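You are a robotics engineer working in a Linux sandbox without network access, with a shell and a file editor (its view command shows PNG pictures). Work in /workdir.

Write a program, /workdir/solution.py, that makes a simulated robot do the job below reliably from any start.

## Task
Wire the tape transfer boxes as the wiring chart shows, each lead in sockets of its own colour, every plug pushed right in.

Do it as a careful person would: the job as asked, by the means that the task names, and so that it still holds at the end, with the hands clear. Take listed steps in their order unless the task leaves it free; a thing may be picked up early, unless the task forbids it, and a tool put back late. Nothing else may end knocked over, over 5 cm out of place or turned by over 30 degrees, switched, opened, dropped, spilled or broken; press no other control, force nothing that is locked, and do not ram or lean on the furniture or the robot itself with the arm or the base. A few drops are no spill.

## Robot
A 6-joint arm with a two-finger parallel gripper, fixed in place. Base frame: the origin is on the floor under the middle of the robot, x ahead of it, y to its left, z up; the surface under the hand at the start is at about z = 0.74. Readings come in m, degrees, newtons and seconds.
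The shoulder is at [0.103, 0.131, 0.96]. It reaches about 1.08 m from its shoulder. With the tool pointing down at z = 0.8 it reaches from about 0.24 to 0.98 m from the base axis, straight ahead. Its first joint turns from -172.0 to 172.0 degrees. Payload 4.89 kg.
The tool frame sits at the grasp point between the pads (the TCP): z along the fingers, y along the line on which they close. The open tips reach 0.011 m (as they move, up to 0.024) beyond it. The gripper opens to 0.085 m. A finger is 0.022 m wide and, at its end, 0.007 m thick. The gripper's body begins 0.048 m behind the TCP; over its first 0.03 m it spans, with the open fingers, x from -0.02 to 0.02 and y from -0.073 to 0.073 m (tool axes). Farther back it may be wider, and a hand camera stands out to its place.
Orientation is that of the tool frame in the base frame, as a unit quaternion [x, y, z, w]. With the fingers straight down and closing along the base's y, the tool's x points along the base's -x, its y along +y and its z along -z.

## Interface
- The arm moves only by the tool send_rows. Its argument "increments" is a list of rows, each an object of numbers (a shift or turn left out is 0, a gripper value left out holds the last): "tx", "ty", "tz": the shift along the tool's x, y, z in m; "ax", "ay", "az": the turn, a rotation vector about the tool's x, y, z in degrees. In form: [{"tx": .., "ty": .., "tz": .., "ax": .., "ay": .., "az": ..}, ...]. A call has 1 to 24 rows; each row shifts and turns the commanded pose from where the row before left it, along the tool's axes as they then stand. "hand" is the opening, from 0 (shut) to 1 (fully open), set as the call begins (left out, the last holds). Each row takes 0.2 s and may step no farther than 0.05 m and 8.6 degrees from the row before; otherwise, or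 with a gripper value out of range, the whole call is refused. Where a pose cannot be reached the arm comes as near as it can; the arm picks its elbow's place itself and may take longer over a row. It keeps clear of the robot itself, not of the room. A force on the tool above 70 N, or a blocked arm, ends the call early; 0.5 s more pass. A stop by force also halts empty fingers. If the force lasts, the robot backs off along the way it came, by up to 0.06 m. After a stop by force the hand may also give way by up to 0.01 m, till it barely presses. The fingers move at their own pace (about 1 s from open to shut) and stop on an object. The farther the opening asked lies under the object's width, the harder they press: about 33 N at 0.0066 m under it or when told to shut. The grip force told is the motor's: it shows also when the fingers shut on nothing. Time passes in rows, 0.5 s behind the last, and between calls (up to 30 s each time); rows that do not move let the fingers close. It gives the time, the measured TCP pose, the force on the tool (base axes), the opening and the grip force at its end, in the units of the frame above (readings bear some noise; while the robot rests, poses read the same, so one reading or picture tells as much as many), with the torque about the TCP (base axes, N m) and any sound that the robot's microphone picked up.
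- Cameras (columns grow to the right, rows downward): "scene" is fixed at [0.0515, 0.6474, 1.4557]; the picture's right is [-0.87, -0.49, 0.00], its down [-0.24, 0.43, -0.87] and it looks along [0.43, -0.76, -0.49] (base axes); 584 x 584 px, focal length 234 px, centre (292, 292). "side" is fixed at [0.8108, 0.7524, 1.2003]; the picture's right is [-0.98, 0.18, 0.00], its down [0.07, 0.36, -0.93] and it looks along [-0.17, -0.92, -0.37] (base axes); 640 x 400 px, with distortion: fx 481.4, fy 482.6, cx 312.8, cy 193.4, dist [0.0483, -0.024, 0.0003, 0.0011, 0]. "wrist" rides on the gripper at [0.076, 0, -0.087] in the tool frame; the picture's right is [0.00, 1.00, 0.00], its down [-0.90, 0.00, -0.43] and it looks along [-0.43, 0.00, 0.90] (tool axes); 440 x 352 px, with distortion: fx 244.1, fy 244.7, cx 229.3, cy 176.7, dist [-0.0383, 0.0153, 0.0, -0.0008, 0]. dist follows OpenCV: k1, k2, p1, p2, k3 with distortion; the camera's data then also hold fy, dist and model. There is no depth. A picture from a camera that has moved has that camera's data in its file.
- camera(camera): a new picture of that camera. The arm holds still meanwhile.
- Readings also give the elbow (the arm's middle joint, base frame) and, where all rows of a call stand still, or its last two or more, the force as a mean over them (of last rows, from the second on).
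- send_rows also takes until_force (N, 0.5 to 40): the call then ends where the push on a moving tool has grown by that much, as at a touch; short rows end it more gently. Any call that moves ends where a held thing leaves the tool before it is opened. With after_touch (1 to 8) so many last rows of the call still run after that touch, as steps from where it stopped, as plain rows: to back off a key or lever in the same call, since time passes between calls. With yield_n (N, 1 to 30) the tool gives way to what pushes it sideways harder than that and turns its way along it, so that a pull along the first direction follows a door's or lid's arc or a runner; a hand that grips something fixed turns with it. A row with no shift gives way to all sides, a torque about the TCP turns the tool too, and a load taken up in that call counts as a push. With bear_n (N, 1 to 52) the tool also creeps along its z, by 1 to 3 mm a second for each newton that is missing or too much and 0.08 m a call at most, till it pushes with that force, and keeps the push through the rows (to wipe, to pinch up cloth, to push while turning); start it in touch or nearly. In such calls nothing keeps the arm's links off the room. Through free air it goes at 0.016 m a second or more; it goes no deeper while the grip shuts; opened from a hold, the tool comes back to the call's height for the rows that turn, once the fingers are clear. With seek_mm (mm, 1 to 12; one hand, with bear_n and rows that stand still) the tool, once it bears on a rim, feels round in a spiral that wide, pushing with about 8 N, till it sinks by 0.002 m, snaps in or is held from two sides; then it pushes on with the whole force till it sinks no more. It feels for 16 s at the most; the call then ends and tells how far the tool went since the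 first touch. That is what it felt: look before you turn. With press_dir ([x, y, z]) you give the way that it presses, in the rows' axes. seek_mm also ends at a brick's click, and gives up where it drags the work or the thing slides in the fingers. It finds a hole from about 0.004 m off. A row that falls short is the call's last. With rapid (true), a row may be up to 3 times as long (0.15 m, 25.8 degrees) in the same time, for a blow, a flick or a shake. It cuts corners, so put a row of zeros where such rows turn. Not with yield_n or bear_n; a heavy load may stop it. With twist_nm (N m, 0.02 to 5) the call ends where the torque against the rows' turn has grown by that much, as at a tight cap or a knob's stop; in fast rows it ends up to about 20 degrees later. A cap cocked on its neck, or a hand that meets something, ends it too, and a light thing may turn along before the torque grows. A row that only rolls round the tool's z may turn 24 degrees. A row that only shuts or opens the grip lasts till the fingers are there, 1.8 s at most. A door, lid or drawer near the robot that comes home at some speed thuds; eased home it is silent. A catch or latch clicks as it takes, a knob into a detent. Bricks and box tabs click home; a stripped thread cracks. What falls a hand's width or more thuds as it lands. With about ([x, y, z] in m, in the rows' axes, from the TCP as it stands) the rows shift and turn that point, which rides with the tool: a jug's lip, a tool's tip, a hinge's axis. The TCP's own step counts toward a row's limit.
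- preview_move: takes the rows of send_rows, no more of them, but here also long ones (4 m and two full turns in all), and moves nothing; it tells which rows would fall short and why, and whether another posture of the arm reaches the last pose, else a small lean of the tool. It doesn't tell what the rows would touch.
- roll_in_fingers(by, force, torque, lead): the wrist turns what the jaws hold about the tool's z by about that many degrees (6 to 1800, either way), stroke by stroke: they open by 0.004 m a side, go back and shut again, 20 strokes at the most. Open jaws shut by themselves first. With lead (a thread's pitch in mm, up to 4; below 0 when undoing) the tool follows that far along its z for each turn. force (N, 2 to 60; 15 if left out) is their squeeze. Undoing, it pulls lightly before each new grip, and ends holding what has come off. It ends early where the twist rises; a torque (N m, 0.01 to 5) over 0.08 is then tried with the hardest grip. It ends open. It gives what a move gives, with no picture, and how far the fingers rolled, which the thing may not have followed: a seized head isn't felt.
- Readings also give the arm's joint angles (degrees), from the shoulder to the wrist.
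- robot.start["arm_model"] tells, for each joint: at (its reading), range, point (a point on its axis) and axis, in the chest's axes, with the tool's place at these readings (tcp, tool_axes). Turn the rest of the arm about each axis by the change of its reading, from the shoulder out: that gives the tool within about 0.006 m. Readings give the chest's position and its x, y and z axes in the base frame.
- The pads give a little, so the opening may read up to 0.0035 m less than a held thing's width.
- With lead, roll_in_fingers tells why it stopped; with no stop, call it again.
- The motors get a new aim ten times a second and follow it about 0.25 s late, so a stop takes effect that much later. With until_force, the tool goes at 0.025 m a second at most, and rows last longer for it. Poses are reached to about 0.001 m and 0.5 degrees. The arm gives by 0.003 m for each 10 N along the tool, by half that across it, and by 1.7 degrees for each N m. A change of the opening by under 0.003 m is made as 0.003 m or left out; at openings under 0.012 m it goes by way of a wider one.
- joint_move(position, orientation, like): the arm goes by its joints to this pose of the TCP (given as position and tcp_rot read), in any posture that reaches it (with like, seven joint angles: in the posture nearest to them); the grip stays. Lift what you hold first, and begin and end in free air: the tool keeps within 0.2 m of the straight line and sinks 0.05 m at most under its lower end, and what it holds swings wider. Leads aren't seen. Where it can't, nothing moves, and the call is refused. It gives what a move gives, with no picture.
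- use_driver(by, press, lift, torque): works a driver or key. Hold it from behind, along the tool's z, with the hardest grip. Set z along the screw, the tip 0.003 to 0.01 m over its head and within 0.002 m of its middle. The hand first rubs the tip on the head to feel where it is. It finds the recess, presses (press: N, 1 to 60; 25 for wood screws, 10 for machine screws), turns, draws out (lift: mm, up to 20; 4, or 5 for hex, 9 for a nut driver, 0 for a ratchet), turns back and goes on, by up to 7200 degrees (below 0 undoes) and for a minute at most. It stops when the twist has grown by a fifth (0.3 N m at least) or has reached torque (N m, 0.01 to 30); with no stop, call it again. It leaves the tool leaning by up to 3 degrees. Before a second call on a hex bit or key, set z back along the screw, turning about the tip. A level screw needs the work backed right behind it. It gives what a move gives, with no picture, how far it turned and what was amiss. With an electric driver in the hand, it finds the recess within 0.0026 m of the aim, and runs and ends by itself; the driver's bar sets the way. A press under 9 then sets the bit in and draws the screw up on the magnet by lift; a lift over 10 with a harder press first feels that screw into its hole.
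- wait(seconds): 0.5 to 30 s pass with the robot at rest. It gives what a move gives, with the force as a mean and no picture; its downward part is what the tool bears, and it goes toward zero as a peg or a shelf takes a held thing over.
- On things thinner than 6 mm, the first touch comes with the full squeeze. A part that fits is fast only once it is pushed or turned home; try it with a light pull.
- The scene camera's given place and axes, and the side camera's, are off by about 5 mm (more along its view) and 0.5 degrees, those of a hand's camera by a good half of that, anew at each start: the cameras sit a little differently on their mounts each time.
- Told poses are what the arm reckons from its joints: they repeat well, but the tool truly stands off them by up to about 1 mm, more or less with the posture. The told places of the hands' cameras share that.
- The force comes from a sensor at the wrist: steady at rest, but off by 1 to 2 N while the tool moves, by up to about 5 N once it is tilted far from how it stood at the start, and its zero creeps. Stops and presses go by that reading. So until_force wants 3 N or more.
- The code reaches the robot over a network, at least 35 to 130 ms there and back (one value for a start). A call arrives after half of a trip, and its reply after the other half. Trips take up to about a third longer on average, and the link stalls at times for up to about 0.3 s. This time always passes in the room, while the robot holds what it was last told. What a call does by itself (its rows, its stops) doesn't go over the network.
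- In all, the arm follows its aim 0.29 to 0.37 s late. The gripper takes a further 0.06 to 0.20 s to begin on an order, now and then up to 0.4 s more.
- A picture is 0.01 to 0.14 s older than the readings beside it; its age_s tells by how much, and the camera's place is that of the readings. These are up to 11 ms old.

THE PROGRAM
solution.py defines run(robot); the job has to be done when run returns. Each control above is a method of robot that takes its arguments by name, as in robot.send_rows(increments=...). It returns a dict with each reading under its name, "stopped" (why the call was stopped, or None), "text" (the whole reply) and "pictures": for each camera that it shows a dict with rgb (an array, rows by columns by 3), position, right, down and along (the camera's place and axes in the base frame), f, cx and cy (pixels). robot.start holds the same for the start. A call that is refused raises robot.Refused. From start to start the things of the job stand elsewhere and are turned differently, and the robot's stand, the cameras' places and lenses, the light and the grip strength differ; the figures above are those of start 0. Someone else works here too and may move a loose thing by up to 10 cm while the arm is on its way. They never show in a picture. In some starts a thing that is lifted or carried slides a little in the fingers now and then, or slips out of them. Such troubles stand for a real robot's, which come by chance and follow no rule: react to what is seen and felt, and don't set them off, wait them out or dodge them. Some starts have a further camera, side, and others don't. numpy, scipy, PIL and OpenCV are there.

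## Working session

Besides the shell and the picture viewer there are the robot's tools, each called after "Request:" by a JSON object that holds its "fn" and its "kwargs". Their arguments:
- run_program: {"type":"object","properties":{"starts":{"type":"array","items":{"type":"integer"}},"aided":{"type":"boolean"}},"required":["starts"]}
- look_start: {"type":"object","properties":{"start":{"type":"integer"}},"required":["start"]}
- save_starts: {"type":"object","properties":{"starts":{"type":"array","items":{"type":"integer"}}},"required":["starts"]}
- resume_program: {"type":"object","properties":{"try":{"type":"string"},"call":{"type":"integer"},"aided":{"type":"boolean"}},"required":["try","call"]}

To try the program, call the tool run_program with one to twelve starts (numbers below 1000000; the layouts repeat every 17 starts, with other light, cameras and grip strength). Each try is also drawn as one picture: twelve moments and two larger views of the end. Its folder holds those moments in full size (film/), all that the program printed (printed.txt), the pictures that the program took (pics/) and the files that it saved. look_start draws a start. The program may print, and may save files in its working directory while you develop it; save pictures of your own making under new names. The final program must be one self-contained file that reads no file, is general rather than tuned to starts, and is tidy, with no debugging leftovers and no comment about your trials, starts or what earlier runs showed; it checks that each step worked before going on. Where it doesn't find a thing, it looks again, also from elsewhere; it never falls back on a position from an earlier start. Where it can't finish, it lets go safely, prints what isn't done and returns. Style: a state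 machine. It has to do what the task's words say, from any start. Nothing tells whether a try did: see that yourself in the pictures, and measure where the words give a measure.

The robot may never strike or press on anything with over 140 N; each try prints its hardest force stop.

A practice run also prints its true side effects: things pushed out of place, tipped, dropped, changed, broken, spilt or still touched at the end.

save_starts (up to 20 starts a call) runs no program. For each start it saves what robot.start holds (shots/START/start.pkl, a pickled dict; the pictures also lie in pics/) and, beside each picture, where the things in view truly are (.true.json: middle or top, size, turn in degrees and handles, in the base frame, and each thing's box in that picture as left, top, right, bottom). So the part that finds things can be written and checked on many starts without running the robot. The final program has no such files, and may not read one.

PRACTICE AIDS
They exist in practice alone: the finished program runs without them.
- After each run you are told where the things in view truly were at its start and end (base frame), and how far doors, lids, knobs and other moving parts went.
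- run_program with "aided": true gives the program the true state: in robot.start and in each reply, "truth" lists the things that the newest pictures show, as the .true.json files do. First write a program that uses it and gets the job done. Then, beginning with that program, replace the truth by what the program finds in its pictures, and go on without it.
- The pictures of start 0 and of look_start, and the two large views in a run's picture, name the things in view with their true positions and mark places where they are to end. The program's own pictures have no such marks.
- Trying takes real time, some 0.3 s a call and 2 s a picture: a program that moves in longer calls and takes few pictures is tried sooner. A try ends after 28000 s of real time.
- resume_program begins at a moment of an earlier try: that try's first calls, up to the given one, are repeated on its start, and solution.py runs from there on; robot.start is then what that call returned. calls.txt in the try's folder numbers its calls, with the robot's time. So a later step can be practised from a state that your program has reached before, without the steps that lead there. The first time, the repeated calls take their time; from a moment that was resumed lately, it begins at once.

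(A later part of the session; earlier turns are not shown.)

View /workdir/v/m.png

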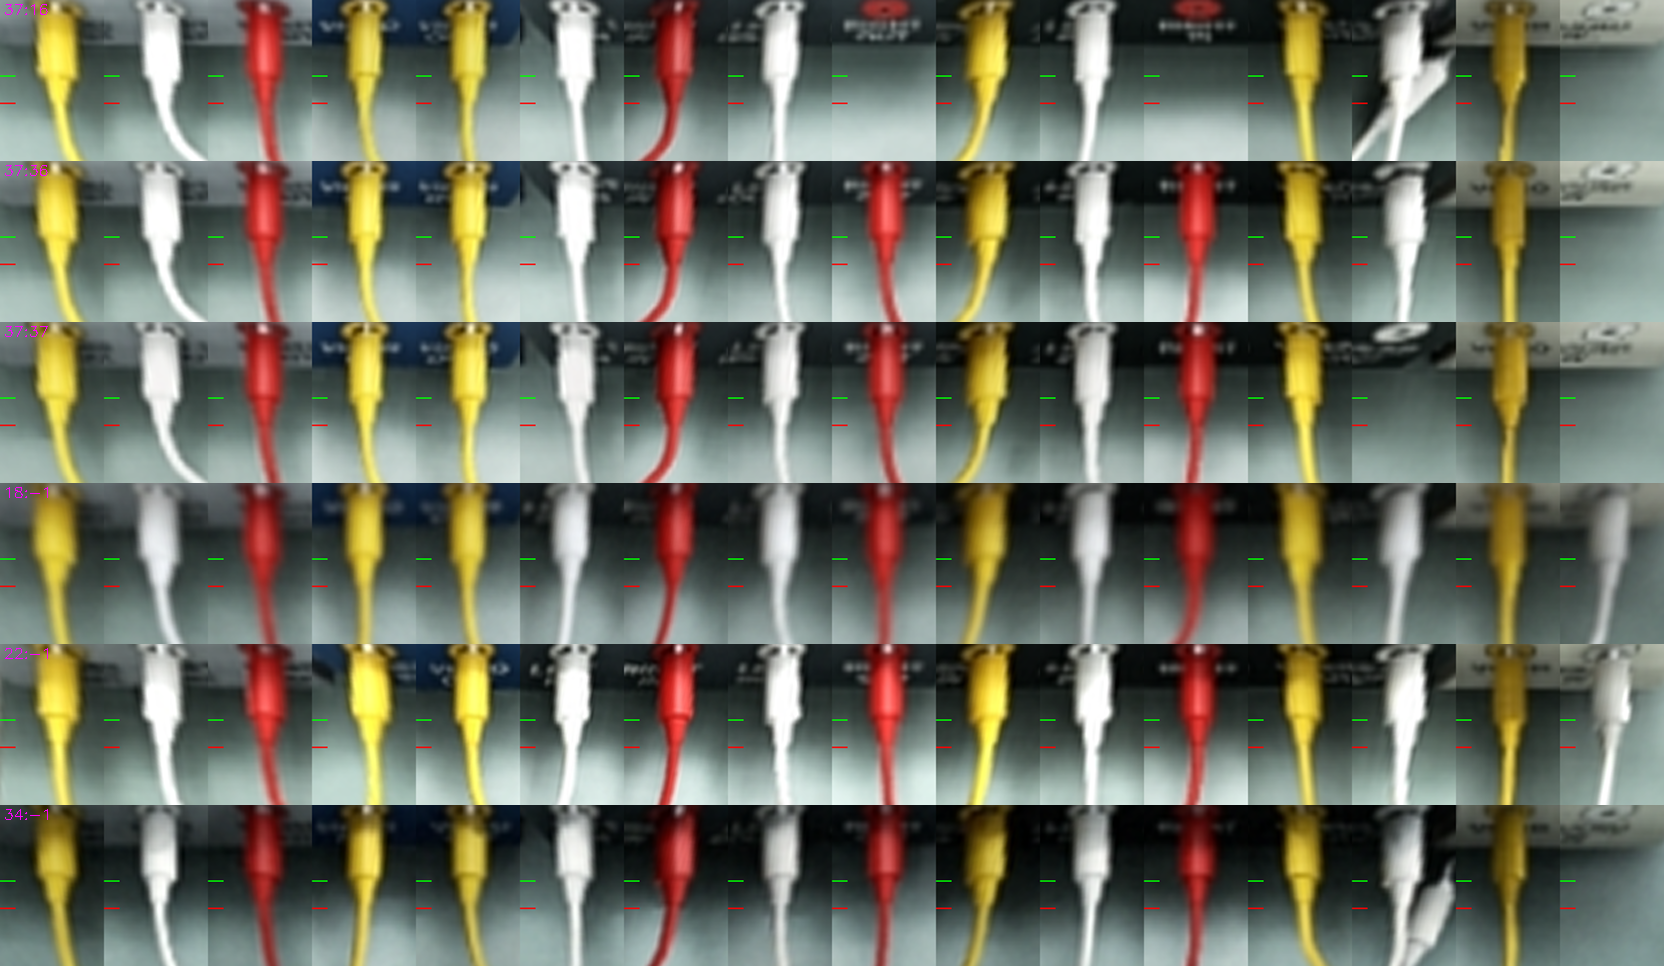

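```bash
cd /workdir && wc -l src/*.py && cat src/00_head.py src/10_arm.py
```

```text
   80 src/00_head.py
  211 src/10_arm.py
  110 src/20_bench.py
   44 src/30_chart.py
  338 src/40_leads.py
  261 src/50_plan.py
  339 src/60_job.py
 1383 total
"""Wire the tape transfer boxes as the wiring chart shows.

All planning is done in the bench frame: x into the boxes (0 on their fronts),
y to the left along them, z up from the bench top. Lengths are in metres and
angles in degrees.
"""
import collections
import functools
import itertools
from dataclasses import dataclass

import cv2
import numpy as np
from scipy.optimize import least_squares
from scipy.spatial.distance import cdist
from scipy.spatial.transform import Rotation, Slerp

AHEAD, LEFT, UP = np.eye(3)
YELLOW, WHITE, RED = COLOURS = ("yellow", "white", "red")

# The row of boxes: sockets from left to right, and their places along the row.
BENCH_TOP = 0.74
BENCH_FRONT, BENCH_LEFT, BENCH_RIGHT = -0.35, 0.52, -0.385
BOX_HEIGHT, SCREEN_HEIGHT, SCREEN_FROM = 0.095, 0.17, -0.205
CHART_X = 0.135
SOCKET_Z = 0.040
HOLE_SEEN_LOW = 0.002                       # seen from above, a hole looks this much lower
SOCKET_COLOURS = (YELLOW, WHITE, RED, YELLOW, YELLOW, WHITE, RED, WHITE, RED,
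                  YELLOW, WHITE, RED, YELLOW, WHITE, YELLOW, WHITE)
SOCKET_Y = np.array([471, 427, 383, 299, 255, 193, 149, 105, 61,
                     0, -44, -88, -132, -176, -256, -300]) / 1000

# A lead. Places on a plug are measured from the middle of its body towards its pin.
PLUG_TIP, PLUG_SHOULDER, PLUG_TAIL, PLUG_RADIUS = 0.0285, -0.013, -0.0215, 0.006
PIN_DEPTH = 0.014
CORD_LENGTH = 0.416
STRIDE = 0.006

# The hand, in the tool frame.
MAX_OPENING, READY_OPENING = 0.085, 0.024
GRIP_AT = np.array([0.0, 0.0, 0.0215])      # where the middle of a held plug is
PRESS_AT = np.array([-0.01, 0.0, 0.015])    # where the fingers' edges meet a plug's shoulder
GRIP_TILT, PRESS_TILT, MAX_YAW = 15.0, 3.0, 115.0
STIFFNESS = 2700.0                          # of the arm, in N/m
CAMERA_AT = np.array([0.076, 0.0, -0.087])
CAMERA_PITCH = 25.5


def unit(v):
    return v / np.maximum(np.linalg.norm(v, axis=-1, keepdims=True), 1e-12)


def heading(yaw):
    return np.array([np.cos(np.radians(yaw)), np.sin(np.radians(yaw)), 0.0])


def yaw_of(v):
    return float(np.degrees(np.arctan2(v[1], v[0])))


def wrap(angle):
    return (angle + 180.0) % 360.0 - 180.0


def path_lengths(path):
    return np.r_[0, np.cumsum(np.linalg.norm(np.diff(path, axis=0), axis=1))]


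def along_path(path, lengths):
    return np.stack([np.interp(lengths, path_lengths(path), values) for values in path.T], -1)


def turn(axis, angle):
    return cv2.Rodrigues(np.asarray(axis, float) * np.radians(angle))[0]


def tool_axes(yaw, tilt=0.0, roll=0.0):
    """The hand faces `yaw`, leans back by `tilt` and to its right by `roll`."""
    down = np.diag([-1.0, 1.0, -1.0])
    return turn(UP, yaw) @ turn(AHEAD, roll) @ turn(LEFT, -tilt) @ down


# ---------------------------------------------------------------- arm and camera

class Kinematics:
    """Tells which poses (base frame) the arm reaches."""

    def __init__(self, start):
        model = start["arm_model"]
        axes, origin = np.array(start["chest axes"]).T, np.array(start["chest position"])
        self.home, self.limits = np.radians(model["at"]), np.radians(model["range"])
        self.points = np.array(model["point"]) @ axes.T + origin
        self.axes = np.array(model["axis"]) @ axes.T
        self.tcp = axes @ model["tcp"] + origin
        self.tool = axes @ np.array(model["tool_axes"]).T

    def forward(self, joints):
        rot, shift, axes, points = np.eye(3), np.zeros(3), [], []
        for axis, point, angle in zip(self.axes, self.points, joints - self.home):
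            axes.append(rot @ axis)
            points.append(rot @ point + shift)
            step = cv2.Rodrigues(axis * angle)[0]
            shift, rot = shift + rot @ (point - step @ point), rot @ step
        return rot @ self.tcp + shift, rot @ self.tool, np.array(axes), np.array(points)

    def elbow_bend(self, position, rot):
        """The elbow's bend at this pose, or 0 if the pose is out of reach."""
        joints = self.home.copy()
        for _ in range(30):
            tcp, tool, axes, points = self.forward(joints)
            error = np.r_[position - tcp, 0.3 * cv2.Rodrigues(rot @ tool.T)[0].ravel()]
            if np.linalg.norm(error) < 3e-4:
                return float(np.degrees(joints[3]))
            jac = np.r_[np.cross(axes, tcp - points).T, 0.3 * axes.T]
            step = jac.T @ np.linalg.solve(jac @ jac.T + 1e-4 * np.eye(6), error)
            joints = np.clip(joints + step * min(1.0, 0.4 / np.abs(step).max()), *self.limits.T)
        return 0.0


def hand_fits(position, rot):
    """Whether the hand at this pose keeps off the boxes and the things right of the leads."""
    corners = [(0.011, 0.019, 0.024), (0.011, 0.026, -0.014), (0.014, 0.044, -0.028), (0.02, 0.06, -0.048),
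               (0.02, 0.06, -0.078), (0.038, 0.02, -0.08), (0.045, 0.03, -0.15)]
    points = [(a * x, b * y, z) for x, y, z in corners for a in (-1, 1) for b in (-1, 1)]
    x, y, z = (position + np.array(points + [CAMERA_AT + (0.02, b * 0.03, 0) for b in (-1, 1)]) @ rot.T).T
    return not np.any((x > -0.003) & (z < np.where(y < SCREEN_FROM, SCREEN_HEIGHT, BOX_HEIGHT))
                      | (y < BENCH_RIGHT) & (z < 0.05))


class View:
    """A wrist picture, freed of distortion, with its camera's pose in the bench frame."""

    def __init__(self, picture):
        self.lens = np.array([[picture["f"], 0, picture["cx"]],
                              [0, picture.get("fy", picture["f"]), picture["cy"]], [0, 0, 1]], float)
        raw = np.ascontiguousarray(picture["rgb"])
        maps = cv2.initUndistortRectifyMap(self.lens, np.array(picture.get("dist", np.zeros(5)), float),
                                           None, self.lens, raw.shape[1::-1], cv2.CV_32FC1)
        self.rgb = cv2.remap(raw, *maps, cv2.INTER_LANCZOS4, borderMode=cv2.BORDER_REPLICATE)
        u, _, vt = np.linalg.svd(np.array([picture[k] for k in ("right", "down", "along")], float))
        self.rot = self.told_rot = u @ vt
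        self.centre = self.told_centre = np.array(picture["position"], float)

    def place(self, axes, origin, mount):
        """Express the pose in the frame (axes, origin), with the mount's error taken out."""
        self.rot = cv2.Rodrigues(mount[:3])[0] @ self.told_rot @ axes
        self.centre = axes.T @ (self.told_centre + mount[3:] @ self.told_rot - origin)
        return self

    def project(self, points):
        local = (np.asarray(points) - self.centre) @ (self.lens @ self.rot).T
        return local[..., :2] / np.maximum(local[..., 2:], 1e-3)

    def on_plane(self, pixels, axis, level):
        """Where the pixels' rays meet the plane on which coordinate `axis` is `level`."""
        rays = np.insert(np.asarray(pixels, float), 2, 1.0, axis=-1) @ np.linalg.inv(self.lens).T @ self.rot
        return self.centre + rays * ((level - self.centre[axis]) / rays[..., axis, None])

    def clear(self, pixels):
        """Which pixels lie in the picture and are not hidden by the hand."""
        u, v = np.moveaxis(pixels, -1, 0)
        height, width = self.rgb.shape[:2]
        x, y = np.abs(u - self.lens[0, 2]) / self.lens[0, 0], (v - self.lens[1, 2]) / self.lens[1, 1]
        hidden = (y > 0.05) & (x > 0.06) & (x < 0.23 + 0.7 * (y - 0.05)) | (y > 0.3)
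        return (u > 1) & (v > 1) & (u < width - 2) & (v < height - 2) & ~hidden

    def resample(self, points, image=None):
        """The picture, or a map made from it, as seen at a grid of points."""
        return cv2.remap(self.rgb if image is None else image, self.project(points).astype(np.float32), None,
                         cv2.INTER_CUBIC, borderMode=cv2.BORDER_REPLICATE)


class Arm:
    """Moves the tool in the bench frame and keeps track of the commanded pose."""

    def __init__(self, robot):
        self.robot, self.reply = robot, robot.start
        self.kinematics = Kinematics(robot.start)
        self.axes, self.origin = np.eye(3), np.array([0.0, 0.0, BENCH_TOP])
        self.mount = np.zeros(6)
        self.sounds = collections.Counter()
        self.sync()

    @property
    def position(self):
        return self.axes.T @ (np.array(self.reply["position"]) - self.origin)

    @property
    def rot(self):
        return self.axes.T @ Rotation.from_quat(self.reply["tcp_rot"]).as_matrix()

    @property
    def force(self):
        return self.axes.T @ np.array(self.reply["contact_force"])

    @property
    def opening(self):
        return self.reply["opening"]

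    def sync(self):
        self.aim, self.aim_rot = self.position, self.rot

    def stands_at(self, position, rot):
        return np.linalg.norm(self.position - position) < 0.003 and np.linalg.norm(self.rot - rot) < 0.06

    def set_frame(self, axes, origin):
        self.aim = axes.T @ (self.axes @ self.aim + self.origin - origin)
        self.aim_rot = axes.T @ self.axes @ self.aim_rot
        self.axes, self.origin = axes, origin

    def bend(self, position, rot):
        return self.kinematics.elbow_bend(self.axes @ position + self.origin, self.axes @ rot)

    def rows_to(self, position, rot, step, swing):
        """Rows of a straight move from the commanded pose, which they advance."""
        twist = Rotation.from_matrix(self.aim_rot.T @ rot).as_rotvec(degrees=True)
        count = int(np.ceil(max(np.linalg.norm(position - self.aim) / step, np.linalg.norm(twist) / swing, 1e-9)))
        rows = []
        for i in range(count):
            axes = self.aim_rot @ Rotation.from_rotvec(twist * i / count, degrees=True).as_matrix()
            values = np.r_[axes.T @ (position - self.aim), twist] / count
            rows.append(dict(zip(("tx", "ty", "tz", "ax", "ay", "az"), map(float, values))))
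        self.aim, self.aim_rot = np.array(position, float), rot
        return rows

    def send(self, rows, opening=None, **options):
        """Run the rows; True if nothing stopped them."""
        if opening is not None:
            options["hand"] = float(np.clip(opening / MAX_OPENING, 0, 1))
        for first in range(0, len(rows), 24):
            self.reply = self.robot.send_rows(increments=rows[first:first + 24], **options)
            self.sounds.update(sound for sound in ("snap", "pop") if sound in str(self.reply.get("heard")))
            if self.reply["stopped"]:
                break
        if self.reply["stopped"] or not rows[-1]:
            self.sync()
        return not self.reply["stopped"]

    def set_opening(self, opening):
        self.send([{}], opening)

    def move(self, *poses, step=0.045, swing=8.0, rest=0, **options):
        """Go through the poses, each a position or a pair (position, axes)."""
        rows = []
        for pose in poses:
            position, rot = pose if isinstance(pose, tuple) else (pose, self.aim_rot)
            rows += self.rows_to(position, rot, step, swing)
        return self.send(rows + [{}] * rest, **options)

    def push(self, distance, force):
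        """Push towards the boxes, giving way sideways, and ease off again."""
        if self.move(self.aim + distance * AHEAD, step=0.002, until_force=force, yield_n=1.5):
            self.sync()
        reached, felt = self.position, -self.force[0]
        self.move(self.aim - (0.0005 + felt / STIFFNESS) * AHEAD, step=0.004, rest=1)
        return reached, felt

    def travel(self, position, rot, **options):
        """Go to a pose above the cords, and round the boxes where they are in the way."""
        between = Slerp([0, 1], Rotation.from_matrix([self.aim_rot, rot]))
        if all(hand_fits(self.aim + t * (position - self.aim), between(t).as_matrix()) for t in np.linspace(0.1, 0.9, 9)):
            return self.move((position, rot), **options)
        start, end = (np.array([min(p[0], -0.08), p[1], max(p[2], 0.11)]) for p in (self.aim, position))
        return self.move(start, (end, rot), position, **options)

    def view(self, picture=None):
        picture = picture or self.robot.camera(camera="wrist")["pictures"]["wrist"]
        return View(picture).place(self.axes, self.origin, self.mount)

    def reaches(self, position, rot):
        return self.bend(position, rot) > 22

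    def viewpoint(self, target, distance, yaw, pitch, slant):
        rot = turn(AHEAD, slant) @ tool_axes(yaw, pitch - CAMERA_PITCH)
        return target - distance * (rot @ turn(LEFT, -CAMERA_PITCH) @ UP) - rot @ CAMERA_AT, rot

    def look_at(self, target, distance, yaw, pitch, slants=(0,)):
        """Views of `target`, from `pitch` behind the vertical and each of `slants` to the right of it.

        Where that is out of reach, they slant further to the robot's side.
        """
        outward = np.sign(target[1] + (self.axes.T @ self.origin)[1])
        for extra in range(0, 55, 5):
            poses = [self.viewpoint(np.array(target), distance, yaw, pitch, slant + outward * extra) for slant in slants]
            if all(self.reaches(*pose) for pose in poses):
                break
        views = []
        for pose in poses:
            self.travel(*pose, rest=1, opening=READY_OPENING)
            views.append(self.view())
        return views
```

```bash
cd /workdir && cat src/50_plan.py
```

```text
# ---------------------------------------------------------------- room for the fingers

def lead_of(plug, leads):
    """The plug's partner, and the cord from the plug to it."""
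    lead = next(lead for lead in leads if plug in lead.plugs)
    return (lead.plugs[1], lead.cord) if plug is lead.plugs[0] else (lead.plugs[0], lead.cord[::-1])


def plug_balls(plug):
    """Balls (x, y, z, radius) that fill a plug."""
    return np.c_[plug.at(np.array([-18, -9, -3, 3, 9, 17, 22, 27]) / 1000), np.array([4, 6, 6, 6, 6, 3, 2, 2]) / 1000]


def cord_balls(cord):
    return np.c_[cord, np.full(len(cord), 0.002)]


def obstacles(leads, plug=None, skip=(0, 8)):
    """Balls that fill all leads, but for the plug and a stretch of its cord."""
    balls = []
    for lead in leads:
        cord = np.delete(lead_of(plug, leads)[1], np.s_[skip[0]:skip[1]], axis=0) if plug in lead.plugs else lead.cord
        balls += [cord_balls(cord)] + [plug_balls(other) for other in lead.plugs if other is not plug or skip[0]]
    return np.concatenate(balls)


def finger_room(point, yaw, opening, balls):
    """How far the balls keep from fingers that come down on `point`; below 0 they are in the way."""
    along, across, height = ((balls[:, :3] - point) @ turn(UP, yaw)).T
    half_width = opening / 2 + np.interp(height, [0.026, 0.034, 0.044], [0.007, 0.014, 0.03])
    lean = np.maximum(height, 0) * np.tan(np.radians(GRIP_TILT))
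    ahead, aside = np.abs(along + lean / 2) - 0.011 - lean / 2, np.abs(across) - half_width
    gap = np.hypot(np.maximum(ahead, 0), np.maximum(aside, 0)) + np.minimum(np.maximum(ahead, aside), 0) - balls[:, 3]
    return float(np.min(gap[height > -0.014], initial=0.05))


def crosses(points, balls, distance):
    """Whether any of the points comes this near to a ball, as seen from above."""
    return bool(np.any(cdist(points[:, :2], balls[:, :2]) - balls[:, 3] < distance))


# ---------------------------------------------------------------- taking hold

@dataclass(eq=False)
class Grasp:
    """A way to take hold of a plug. Only a square one is good for plugging it in."""
    plug: Plug
    along: float                # how far ahead of the plug's middle, along plug and cord
    point: np.ndarray
    yaw: float
    opening: float
    cost: float
    square: bool = False
    rot: np.ndarray = None

    @property
    def on_cord(self):
        return self.along < PLUG_TAIL


def fitted_grasp(plug, along, point, yaw, balls, openings, cost):
    """The grasp with the widest of the openings that has room; the tighter it is, the more it costs."""
    for opening in openings:
        room = finger_room(point, yaw, opening, balls)
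        if room > 0.0025:
            break
    return Grasp(plug, along, point, yaw, opening, cost + np.interp(room, [-0.012, -0.002, 0.001, 0.004], [4, 2, 0.2, 0]))


def plug_grasps(plug, leads):
    balls = obstacles(leads, plug)
    for along, twist, backward in itertools.product((0, -0.005, 0.006, -0.011, 0.012, -0.017), (0, -15, 15, -30, 30), (0, 180)):
        yaw = wrap(plug.yaw + twist + backward)
        if abs(yaw) < MAX_YAW:
            square = -0.006 < along <= 0 and abs(twist) < 20 and not backward and plug.centre[2] < 0.0095
            cost = 0.4 * (not square) + 15 * abs(along) + abs(twist) / 150 + abs(yaw) / 1000
            grasp = fitted_grasp(plug, along, plug.at(along), yaw, balls, np.add((0.024, 0.02, 0.017), abs(twist) / 2500), cost)
            grasp.square = square
            yield grasp


def cord_grasps(plug, leads):
    cord = lead_of(plug, leads)[1]
    for k in range(2 if plug.score else 6, len(cord) - 24):
        x, y, z = cord[k]
        if z < 0.03 and x > BENCH_FRONT + 0.03 and y < BENCH_LEFT - 0.01:
            yaw = wrap(2 * yaw_of(cord[k - 2] - cord[k + 2])) / 2
            yield fitted_grasp(plug, PLUG_TAIL - k * STRIDE, np.array([x, y, max(z - 0.008, PLUG_RADIUS)]), yaw,
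                               obstacles(leads, plug, (max(k - 5, 0), k + 6)), (0.02, 0.016, 0.012), 1 + 0.02 * k + 10 * z)


def choose_grasp(arm, plug, leads, tried):
    """The best way to take a loose plug that the arm reaches: squarely, else askew, else by its cord.

    `tried` are the places at which it was taken in vain as it now lies.
    """
    grasps = [*(plug_grasps(plug, leads) if plug.score else ()), *cord_grasps(plug, leads)]
    for grasp in grasps:
        grasp.cost += sum(0.45 for point in tried if np.linalg.norm((point - grasp.point)[:2]) < 0.02)
    options = [(grasp.cost + 0.6 * bool(roll) + 0.003 * (roll + abs(tilt - GRIP_TILT)), grasp, tilt, roll) for grasp in grasps
               for tilt, roll in ((GRIP_TILT, 0), (26, 0), (GRIP_TILT, 8), (GRIP_TILT, 16), (3, 0))]
    for cost, grasp, tilt, roll in sorted(options, key=lambda option: option[0])[:300]:
        grasp.rot = turn(AHEAD, roll) @ tool_axes(grasp.yaw, tilt)
        position = grasp.point - grasp.rot @ GRIP_AT
        if hand_fits(position, grasp.rot) and arm.bend(position + 0.03 * UP, grasp.rot) > 12:
            grasp.cost, grasp.square = cost, grasp.square and not roll and tilt >= GRIP_TILT
            return grasp
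    return None


# ---------------------------------------------------------------- laying a plug aside

@dataclass(eq=False)
class Shift:
    """Where the fingers take a grasped plug or cord, and how the plug will lie then."""
    point: np.ndarray
    swing: float
    plug: Plug
    cost: float
    blocked: bool = False       # by something that the fingers have to rise over


def placings(grasp, cord):
    """Ways to lay down a plug that is held by its body, pointing the way its cord comes."""
    plug, pivot = grasp.plug, cord[26]
    held_yaw = grasp.yaw if abs(wrap(grasp.yaw - plug.yaw)) < 90 else wrap(grasp.yaw + 180)
    for x, y in itertools.product(np.arange(-0.24, -0.055, 0.015), plug.centre[1] + np.arange(-0.12, 0.121, 0.008)):
        spot = np.array([x, y, PLUG_RADIUS])
        swing = np.clip(grasp.yaw + np.clip(yaw_of(spot - pivot), -45, 45) - held_yaw, -100, 100) - grasp.yaw
        axis = heading(held_yaw + swing)
        pushed = max(np.linalg.norm(plug.centre - pivot) - np.linalg.norm(spot - pivot), 0)
        yield Shift(spot + grasp.along * axis, swing, Plug(plug.colour, spot, axis), 0.1 * pushed)


def pulls(grasp, cord):
    """Ways to draw a plug after its cord. It follows the cord's track, or the hand where that is near."""
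    plug, k = grasp.plug, round((PLUG_TAIL - grasp.along) / STRIDE)
    backward, stiff = yaw_of(cord[k + 2] - cord[k - 2]), max(1 - k / 15, 0)
    for aside, length in itertools.product(range(-45, 46, 15), np.arange(0.02, 0.151, 0.01)):
        pull = length * heading(backward + aside)
        track = np.r_[[cord[k] + pull], cord[k::-1], [plug.at(PLUG_TIP)]]
        ends = along_path(track, np.array([0.02, -0.02]) - grasp.along)
        ahead, behind = (1 - stiff) * ends + stiff * (plug.at(np.array([0.02, -0.02])) + pull)
        spot = np.r_[(ahead + behind)[:2] / 2, PLUG_RADIUS]
        slack = (0.006 - 0.08 * grasp.along) * unit(pull)
        yield Shift(grasp.point + pull + slack, 0.0, Plug(plug.colour, spot, heading(yaw_of(ahead - behind))), abs(aside) / 10000)


def choose_shift(arm, grasp, leads, coming, avoided):
    """The best way to bring the held plug clear of all leads and of the cords to come.

    `coming` holds (weight, balls) for those cords, and `avoided` places where it was of no use before.
    """
    partner, cord = lead_of(grasp.plug, leads)
    balls = obstacles(leads, grasp.plug, (0, 20 - round(grasp.along / STRIDE)))
    raised = balls[balls[:, 2] + balls[:, 3] > 0.0095]
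    side = np.sign(grasp.plug.centre[1] - partner.centre[1])
    shifts = [shift for shift in (pulls if grasp.on_cord else placings)(grasp, cord)
              if shift.point[0] > BENCH_FRONT + 0.02 and shift.plug.centre[0] > BENCH_FRONT + 0.06
              and all(BENCH_RIGHT + 0.035 < y < BENCH_LEFT - 0.03 for y in (shift.point[1], shift.plug.centre[1]))]
    for shift in shifts:
        spot, yaw = shift.plug.centre, shift.plug.yaw
        room = min(finger_room(shift.plug.at(along), yaw, 0.018, balls) for along in (-0.01, 0.014))
        shift.blocked = crosses(np.linspace(grasp.point, shift.point, 16)[3:], raised, 0.009)
        shift.cost += 0.2 * np.linalg.norm(shift.point - grasp.point) - 2 * min(room, 0.008) - min(room, 0.016)
        shift.cost += 0.012 * shift.blocked + 0.4 * max(0.03 - side * (spot - partner.centre)[1], 0)
        shift.cost += sum(0.015 for place in avoided if np.linalg.norm((place - spot)[:2]) < 0.02)
        shift.cost -= sum(weight * min(finger_room(spot, yaw, 0.018, bow), 0.016) for weight, bow in coming)
    for shift in sorted(shifts, key=lambda shift: shift.cost):
        rot = turn(UP, shift.swing) @ grasp.rot
        position = shift.point - rot @ GRIP_AT
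        if (hand_fits(position, rot) and arm.bend(position + 0.03 * UP, rot) > 15
                and arm.bend(shift.plug.centre + 0.05 * UP, tool_axes(np.clip(shift.plug.yaw, -60, 60), GRIP_TILT)) > 30):
            return shift
    return Shift(grasp.point, 0.0, grasp.plug, 0.0)


# ---------------------------------------------------------------- which plug next

@dataclass(eq=False)
class Move:
    """A loose plug, a socket for it, and what putting it there would lead to."""
    plug: Plug
    partner: Plug
    socket: int
    far_socket: int
    cost: float
    cord: np.ndarray = None
    final_cord: np.ndarray = None
    buried: list = None


def plug_in(sockets, k):
    """The plug as it sits in socket `k`."""
    return Plug(SOCKET_COLOURS[k], sockets[k] + (PIN_DEPTH - PLUG_TIP) * AHEAD, AHEAD, socket=k)


def likely_cord(a, b):
    """Balls along the V that the cord will make between two plugs, of which the first is seated."""
    t = np.linspace(0, 1, 35)[:, None]
    blend = np.hstack([(1 - t) ** 3, 3 * t * (1 - t) ** 2, 3 * t * t * (1 - t), t ** 3])
    p, s = a.at(PLUG_TAIL), b.centre if b.socket is None else b.at(PLUG_TAIL)
    q, r = p - 0.05 * AHEAD, s - 0.05 * AHEAD * (b.socket is not None)
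    across = 0.033 * np.sign(s[1] - p[1]) * LEFT
    for x in np.arange(min(p[0], s[0]), -0.4, -0.005):
        apex = np.array([x, (p[1] + s[1]) / 2, 0.02])
        cord = np.r_[blend @ [p, q, apex - across, apex], blend @ [apex, apex + across, r, s]]
        if path_lengths(cord)[-1] > CORD_LENGTH + 0.01 * (1 if b.socket is None else -1):
            break
    return np.concatenate([cord_balls(cord)] + [plug_balls(plug) for plug in (a, b) if plug.socket is not None])


def left_and_right(lead):
    """The plugs of a loose lead, as seen from its bend."""
    half = len(lead.cord) // 2
    first, second = (leg.mean(0) - lead.cord[half] for leg in (lead.cord[:half], lead.cord[half:]))
    return lead.plugs if np.cross(second, first)[2] > 0 else lead.plugs[::-1]


def open_moves(leads, chart, sockets):
    """The moves that the chart allows. They cost the more, the farther they make the leads travel."""
    far_end = {i: j for pair in chart for i, j in (pair, pair[::-1])}
    taken = {plug.socket for lead in leads for plug in lead.plugs}
    for lead in leads:
        if len(lead.loose) == 1:
            seated = lead_of(lead.loose[0], leads)[0]
            yield Move(lead.loose[0], seated, far_end[seated.socket], seated.socket, 0.0)
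    for colour in COLOURS:
        loose = [left_and_right(lead) for lead in leads if lead.colour == colour and len(lead.loose) == 2]
        free = [pair for pair in chart if SOCKET_COLOURS[pair[0]] == colour and not taken & set(pair)]
        ways = [(sum((plug.centre[1] - sockets[k][1]) ** 2 for ends, pair in zip(loose, order) for plug, k in zip(ends, pair)), order)
                for order in itertools.permutations(free, min(len(free), len(loose)))]
        for n, (a, b) in enumerate(loose[:len(free)]):
            for i, j in free:
                cost = 0.1 + 30 * (min(travel for travel, order in ways if order[n] == (i, j)) - min(ways)[0])
                yield from (Move(a, b, i, j, cost), Move(b, a, j, i, cost))


def covered(plugs, balls):
    """For each plug, how surely the balls would keep the fingers from it, from 0 to 1."""
    return np.array([np.clip(0.7 - finger_room(plug.centre, plug.yaw, 0.018, balls) / 0.018, 0, 1) for plug in plugs])


def weigh_move(move, leads, sockets, grasps):
    """Add to a move's cost how much it would get in the way of the moves after it."""
    plug, partner, home = move.plug, move.partner, plug_in(sockets, move.socket)
    others = [other for other in grasps if other not in (plug, partner)]
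    move.cord = likely_cord(home, partner)
    move.final_cord = likely_cord(home, plug_in(sockets, move.far_socket))
    cover = covered(others, move.cord)
    move.buried = [other for other, part in zip(others, cover) if part > 0.45 and grasps[other] and not grasps[other].on_cord]
    move.cost += np.maximum(cover, 0.5 * covered(others, move.final_cord)).sum()
    if partner.socket is None:
        side = np.sign(sockets[move.socket][1] - sockets[move.far_socket][1])
        move.cost += 2.5 * np.clip(1 - side * (home.centre[1] - partner.centre[1]) / 0.045, 0, 1)
    cord = lead_of(plug, leads)[1]
    dragged = sum(len(lead.loose) for lead in leads if plug not in lead.plugs and crosses(cord, cord_balls(lead.cord), 0.003))
    move.cost += (2 + 2 * dragged) * abs(plug.centre[1] - home.centre[1]) - 0.3 * home.centre[1]
    move.cost += 0.7 * grasps[plug].cost + 1.5 * any(plug in lead.plugs and lead.doubtful for lead in leads)
```

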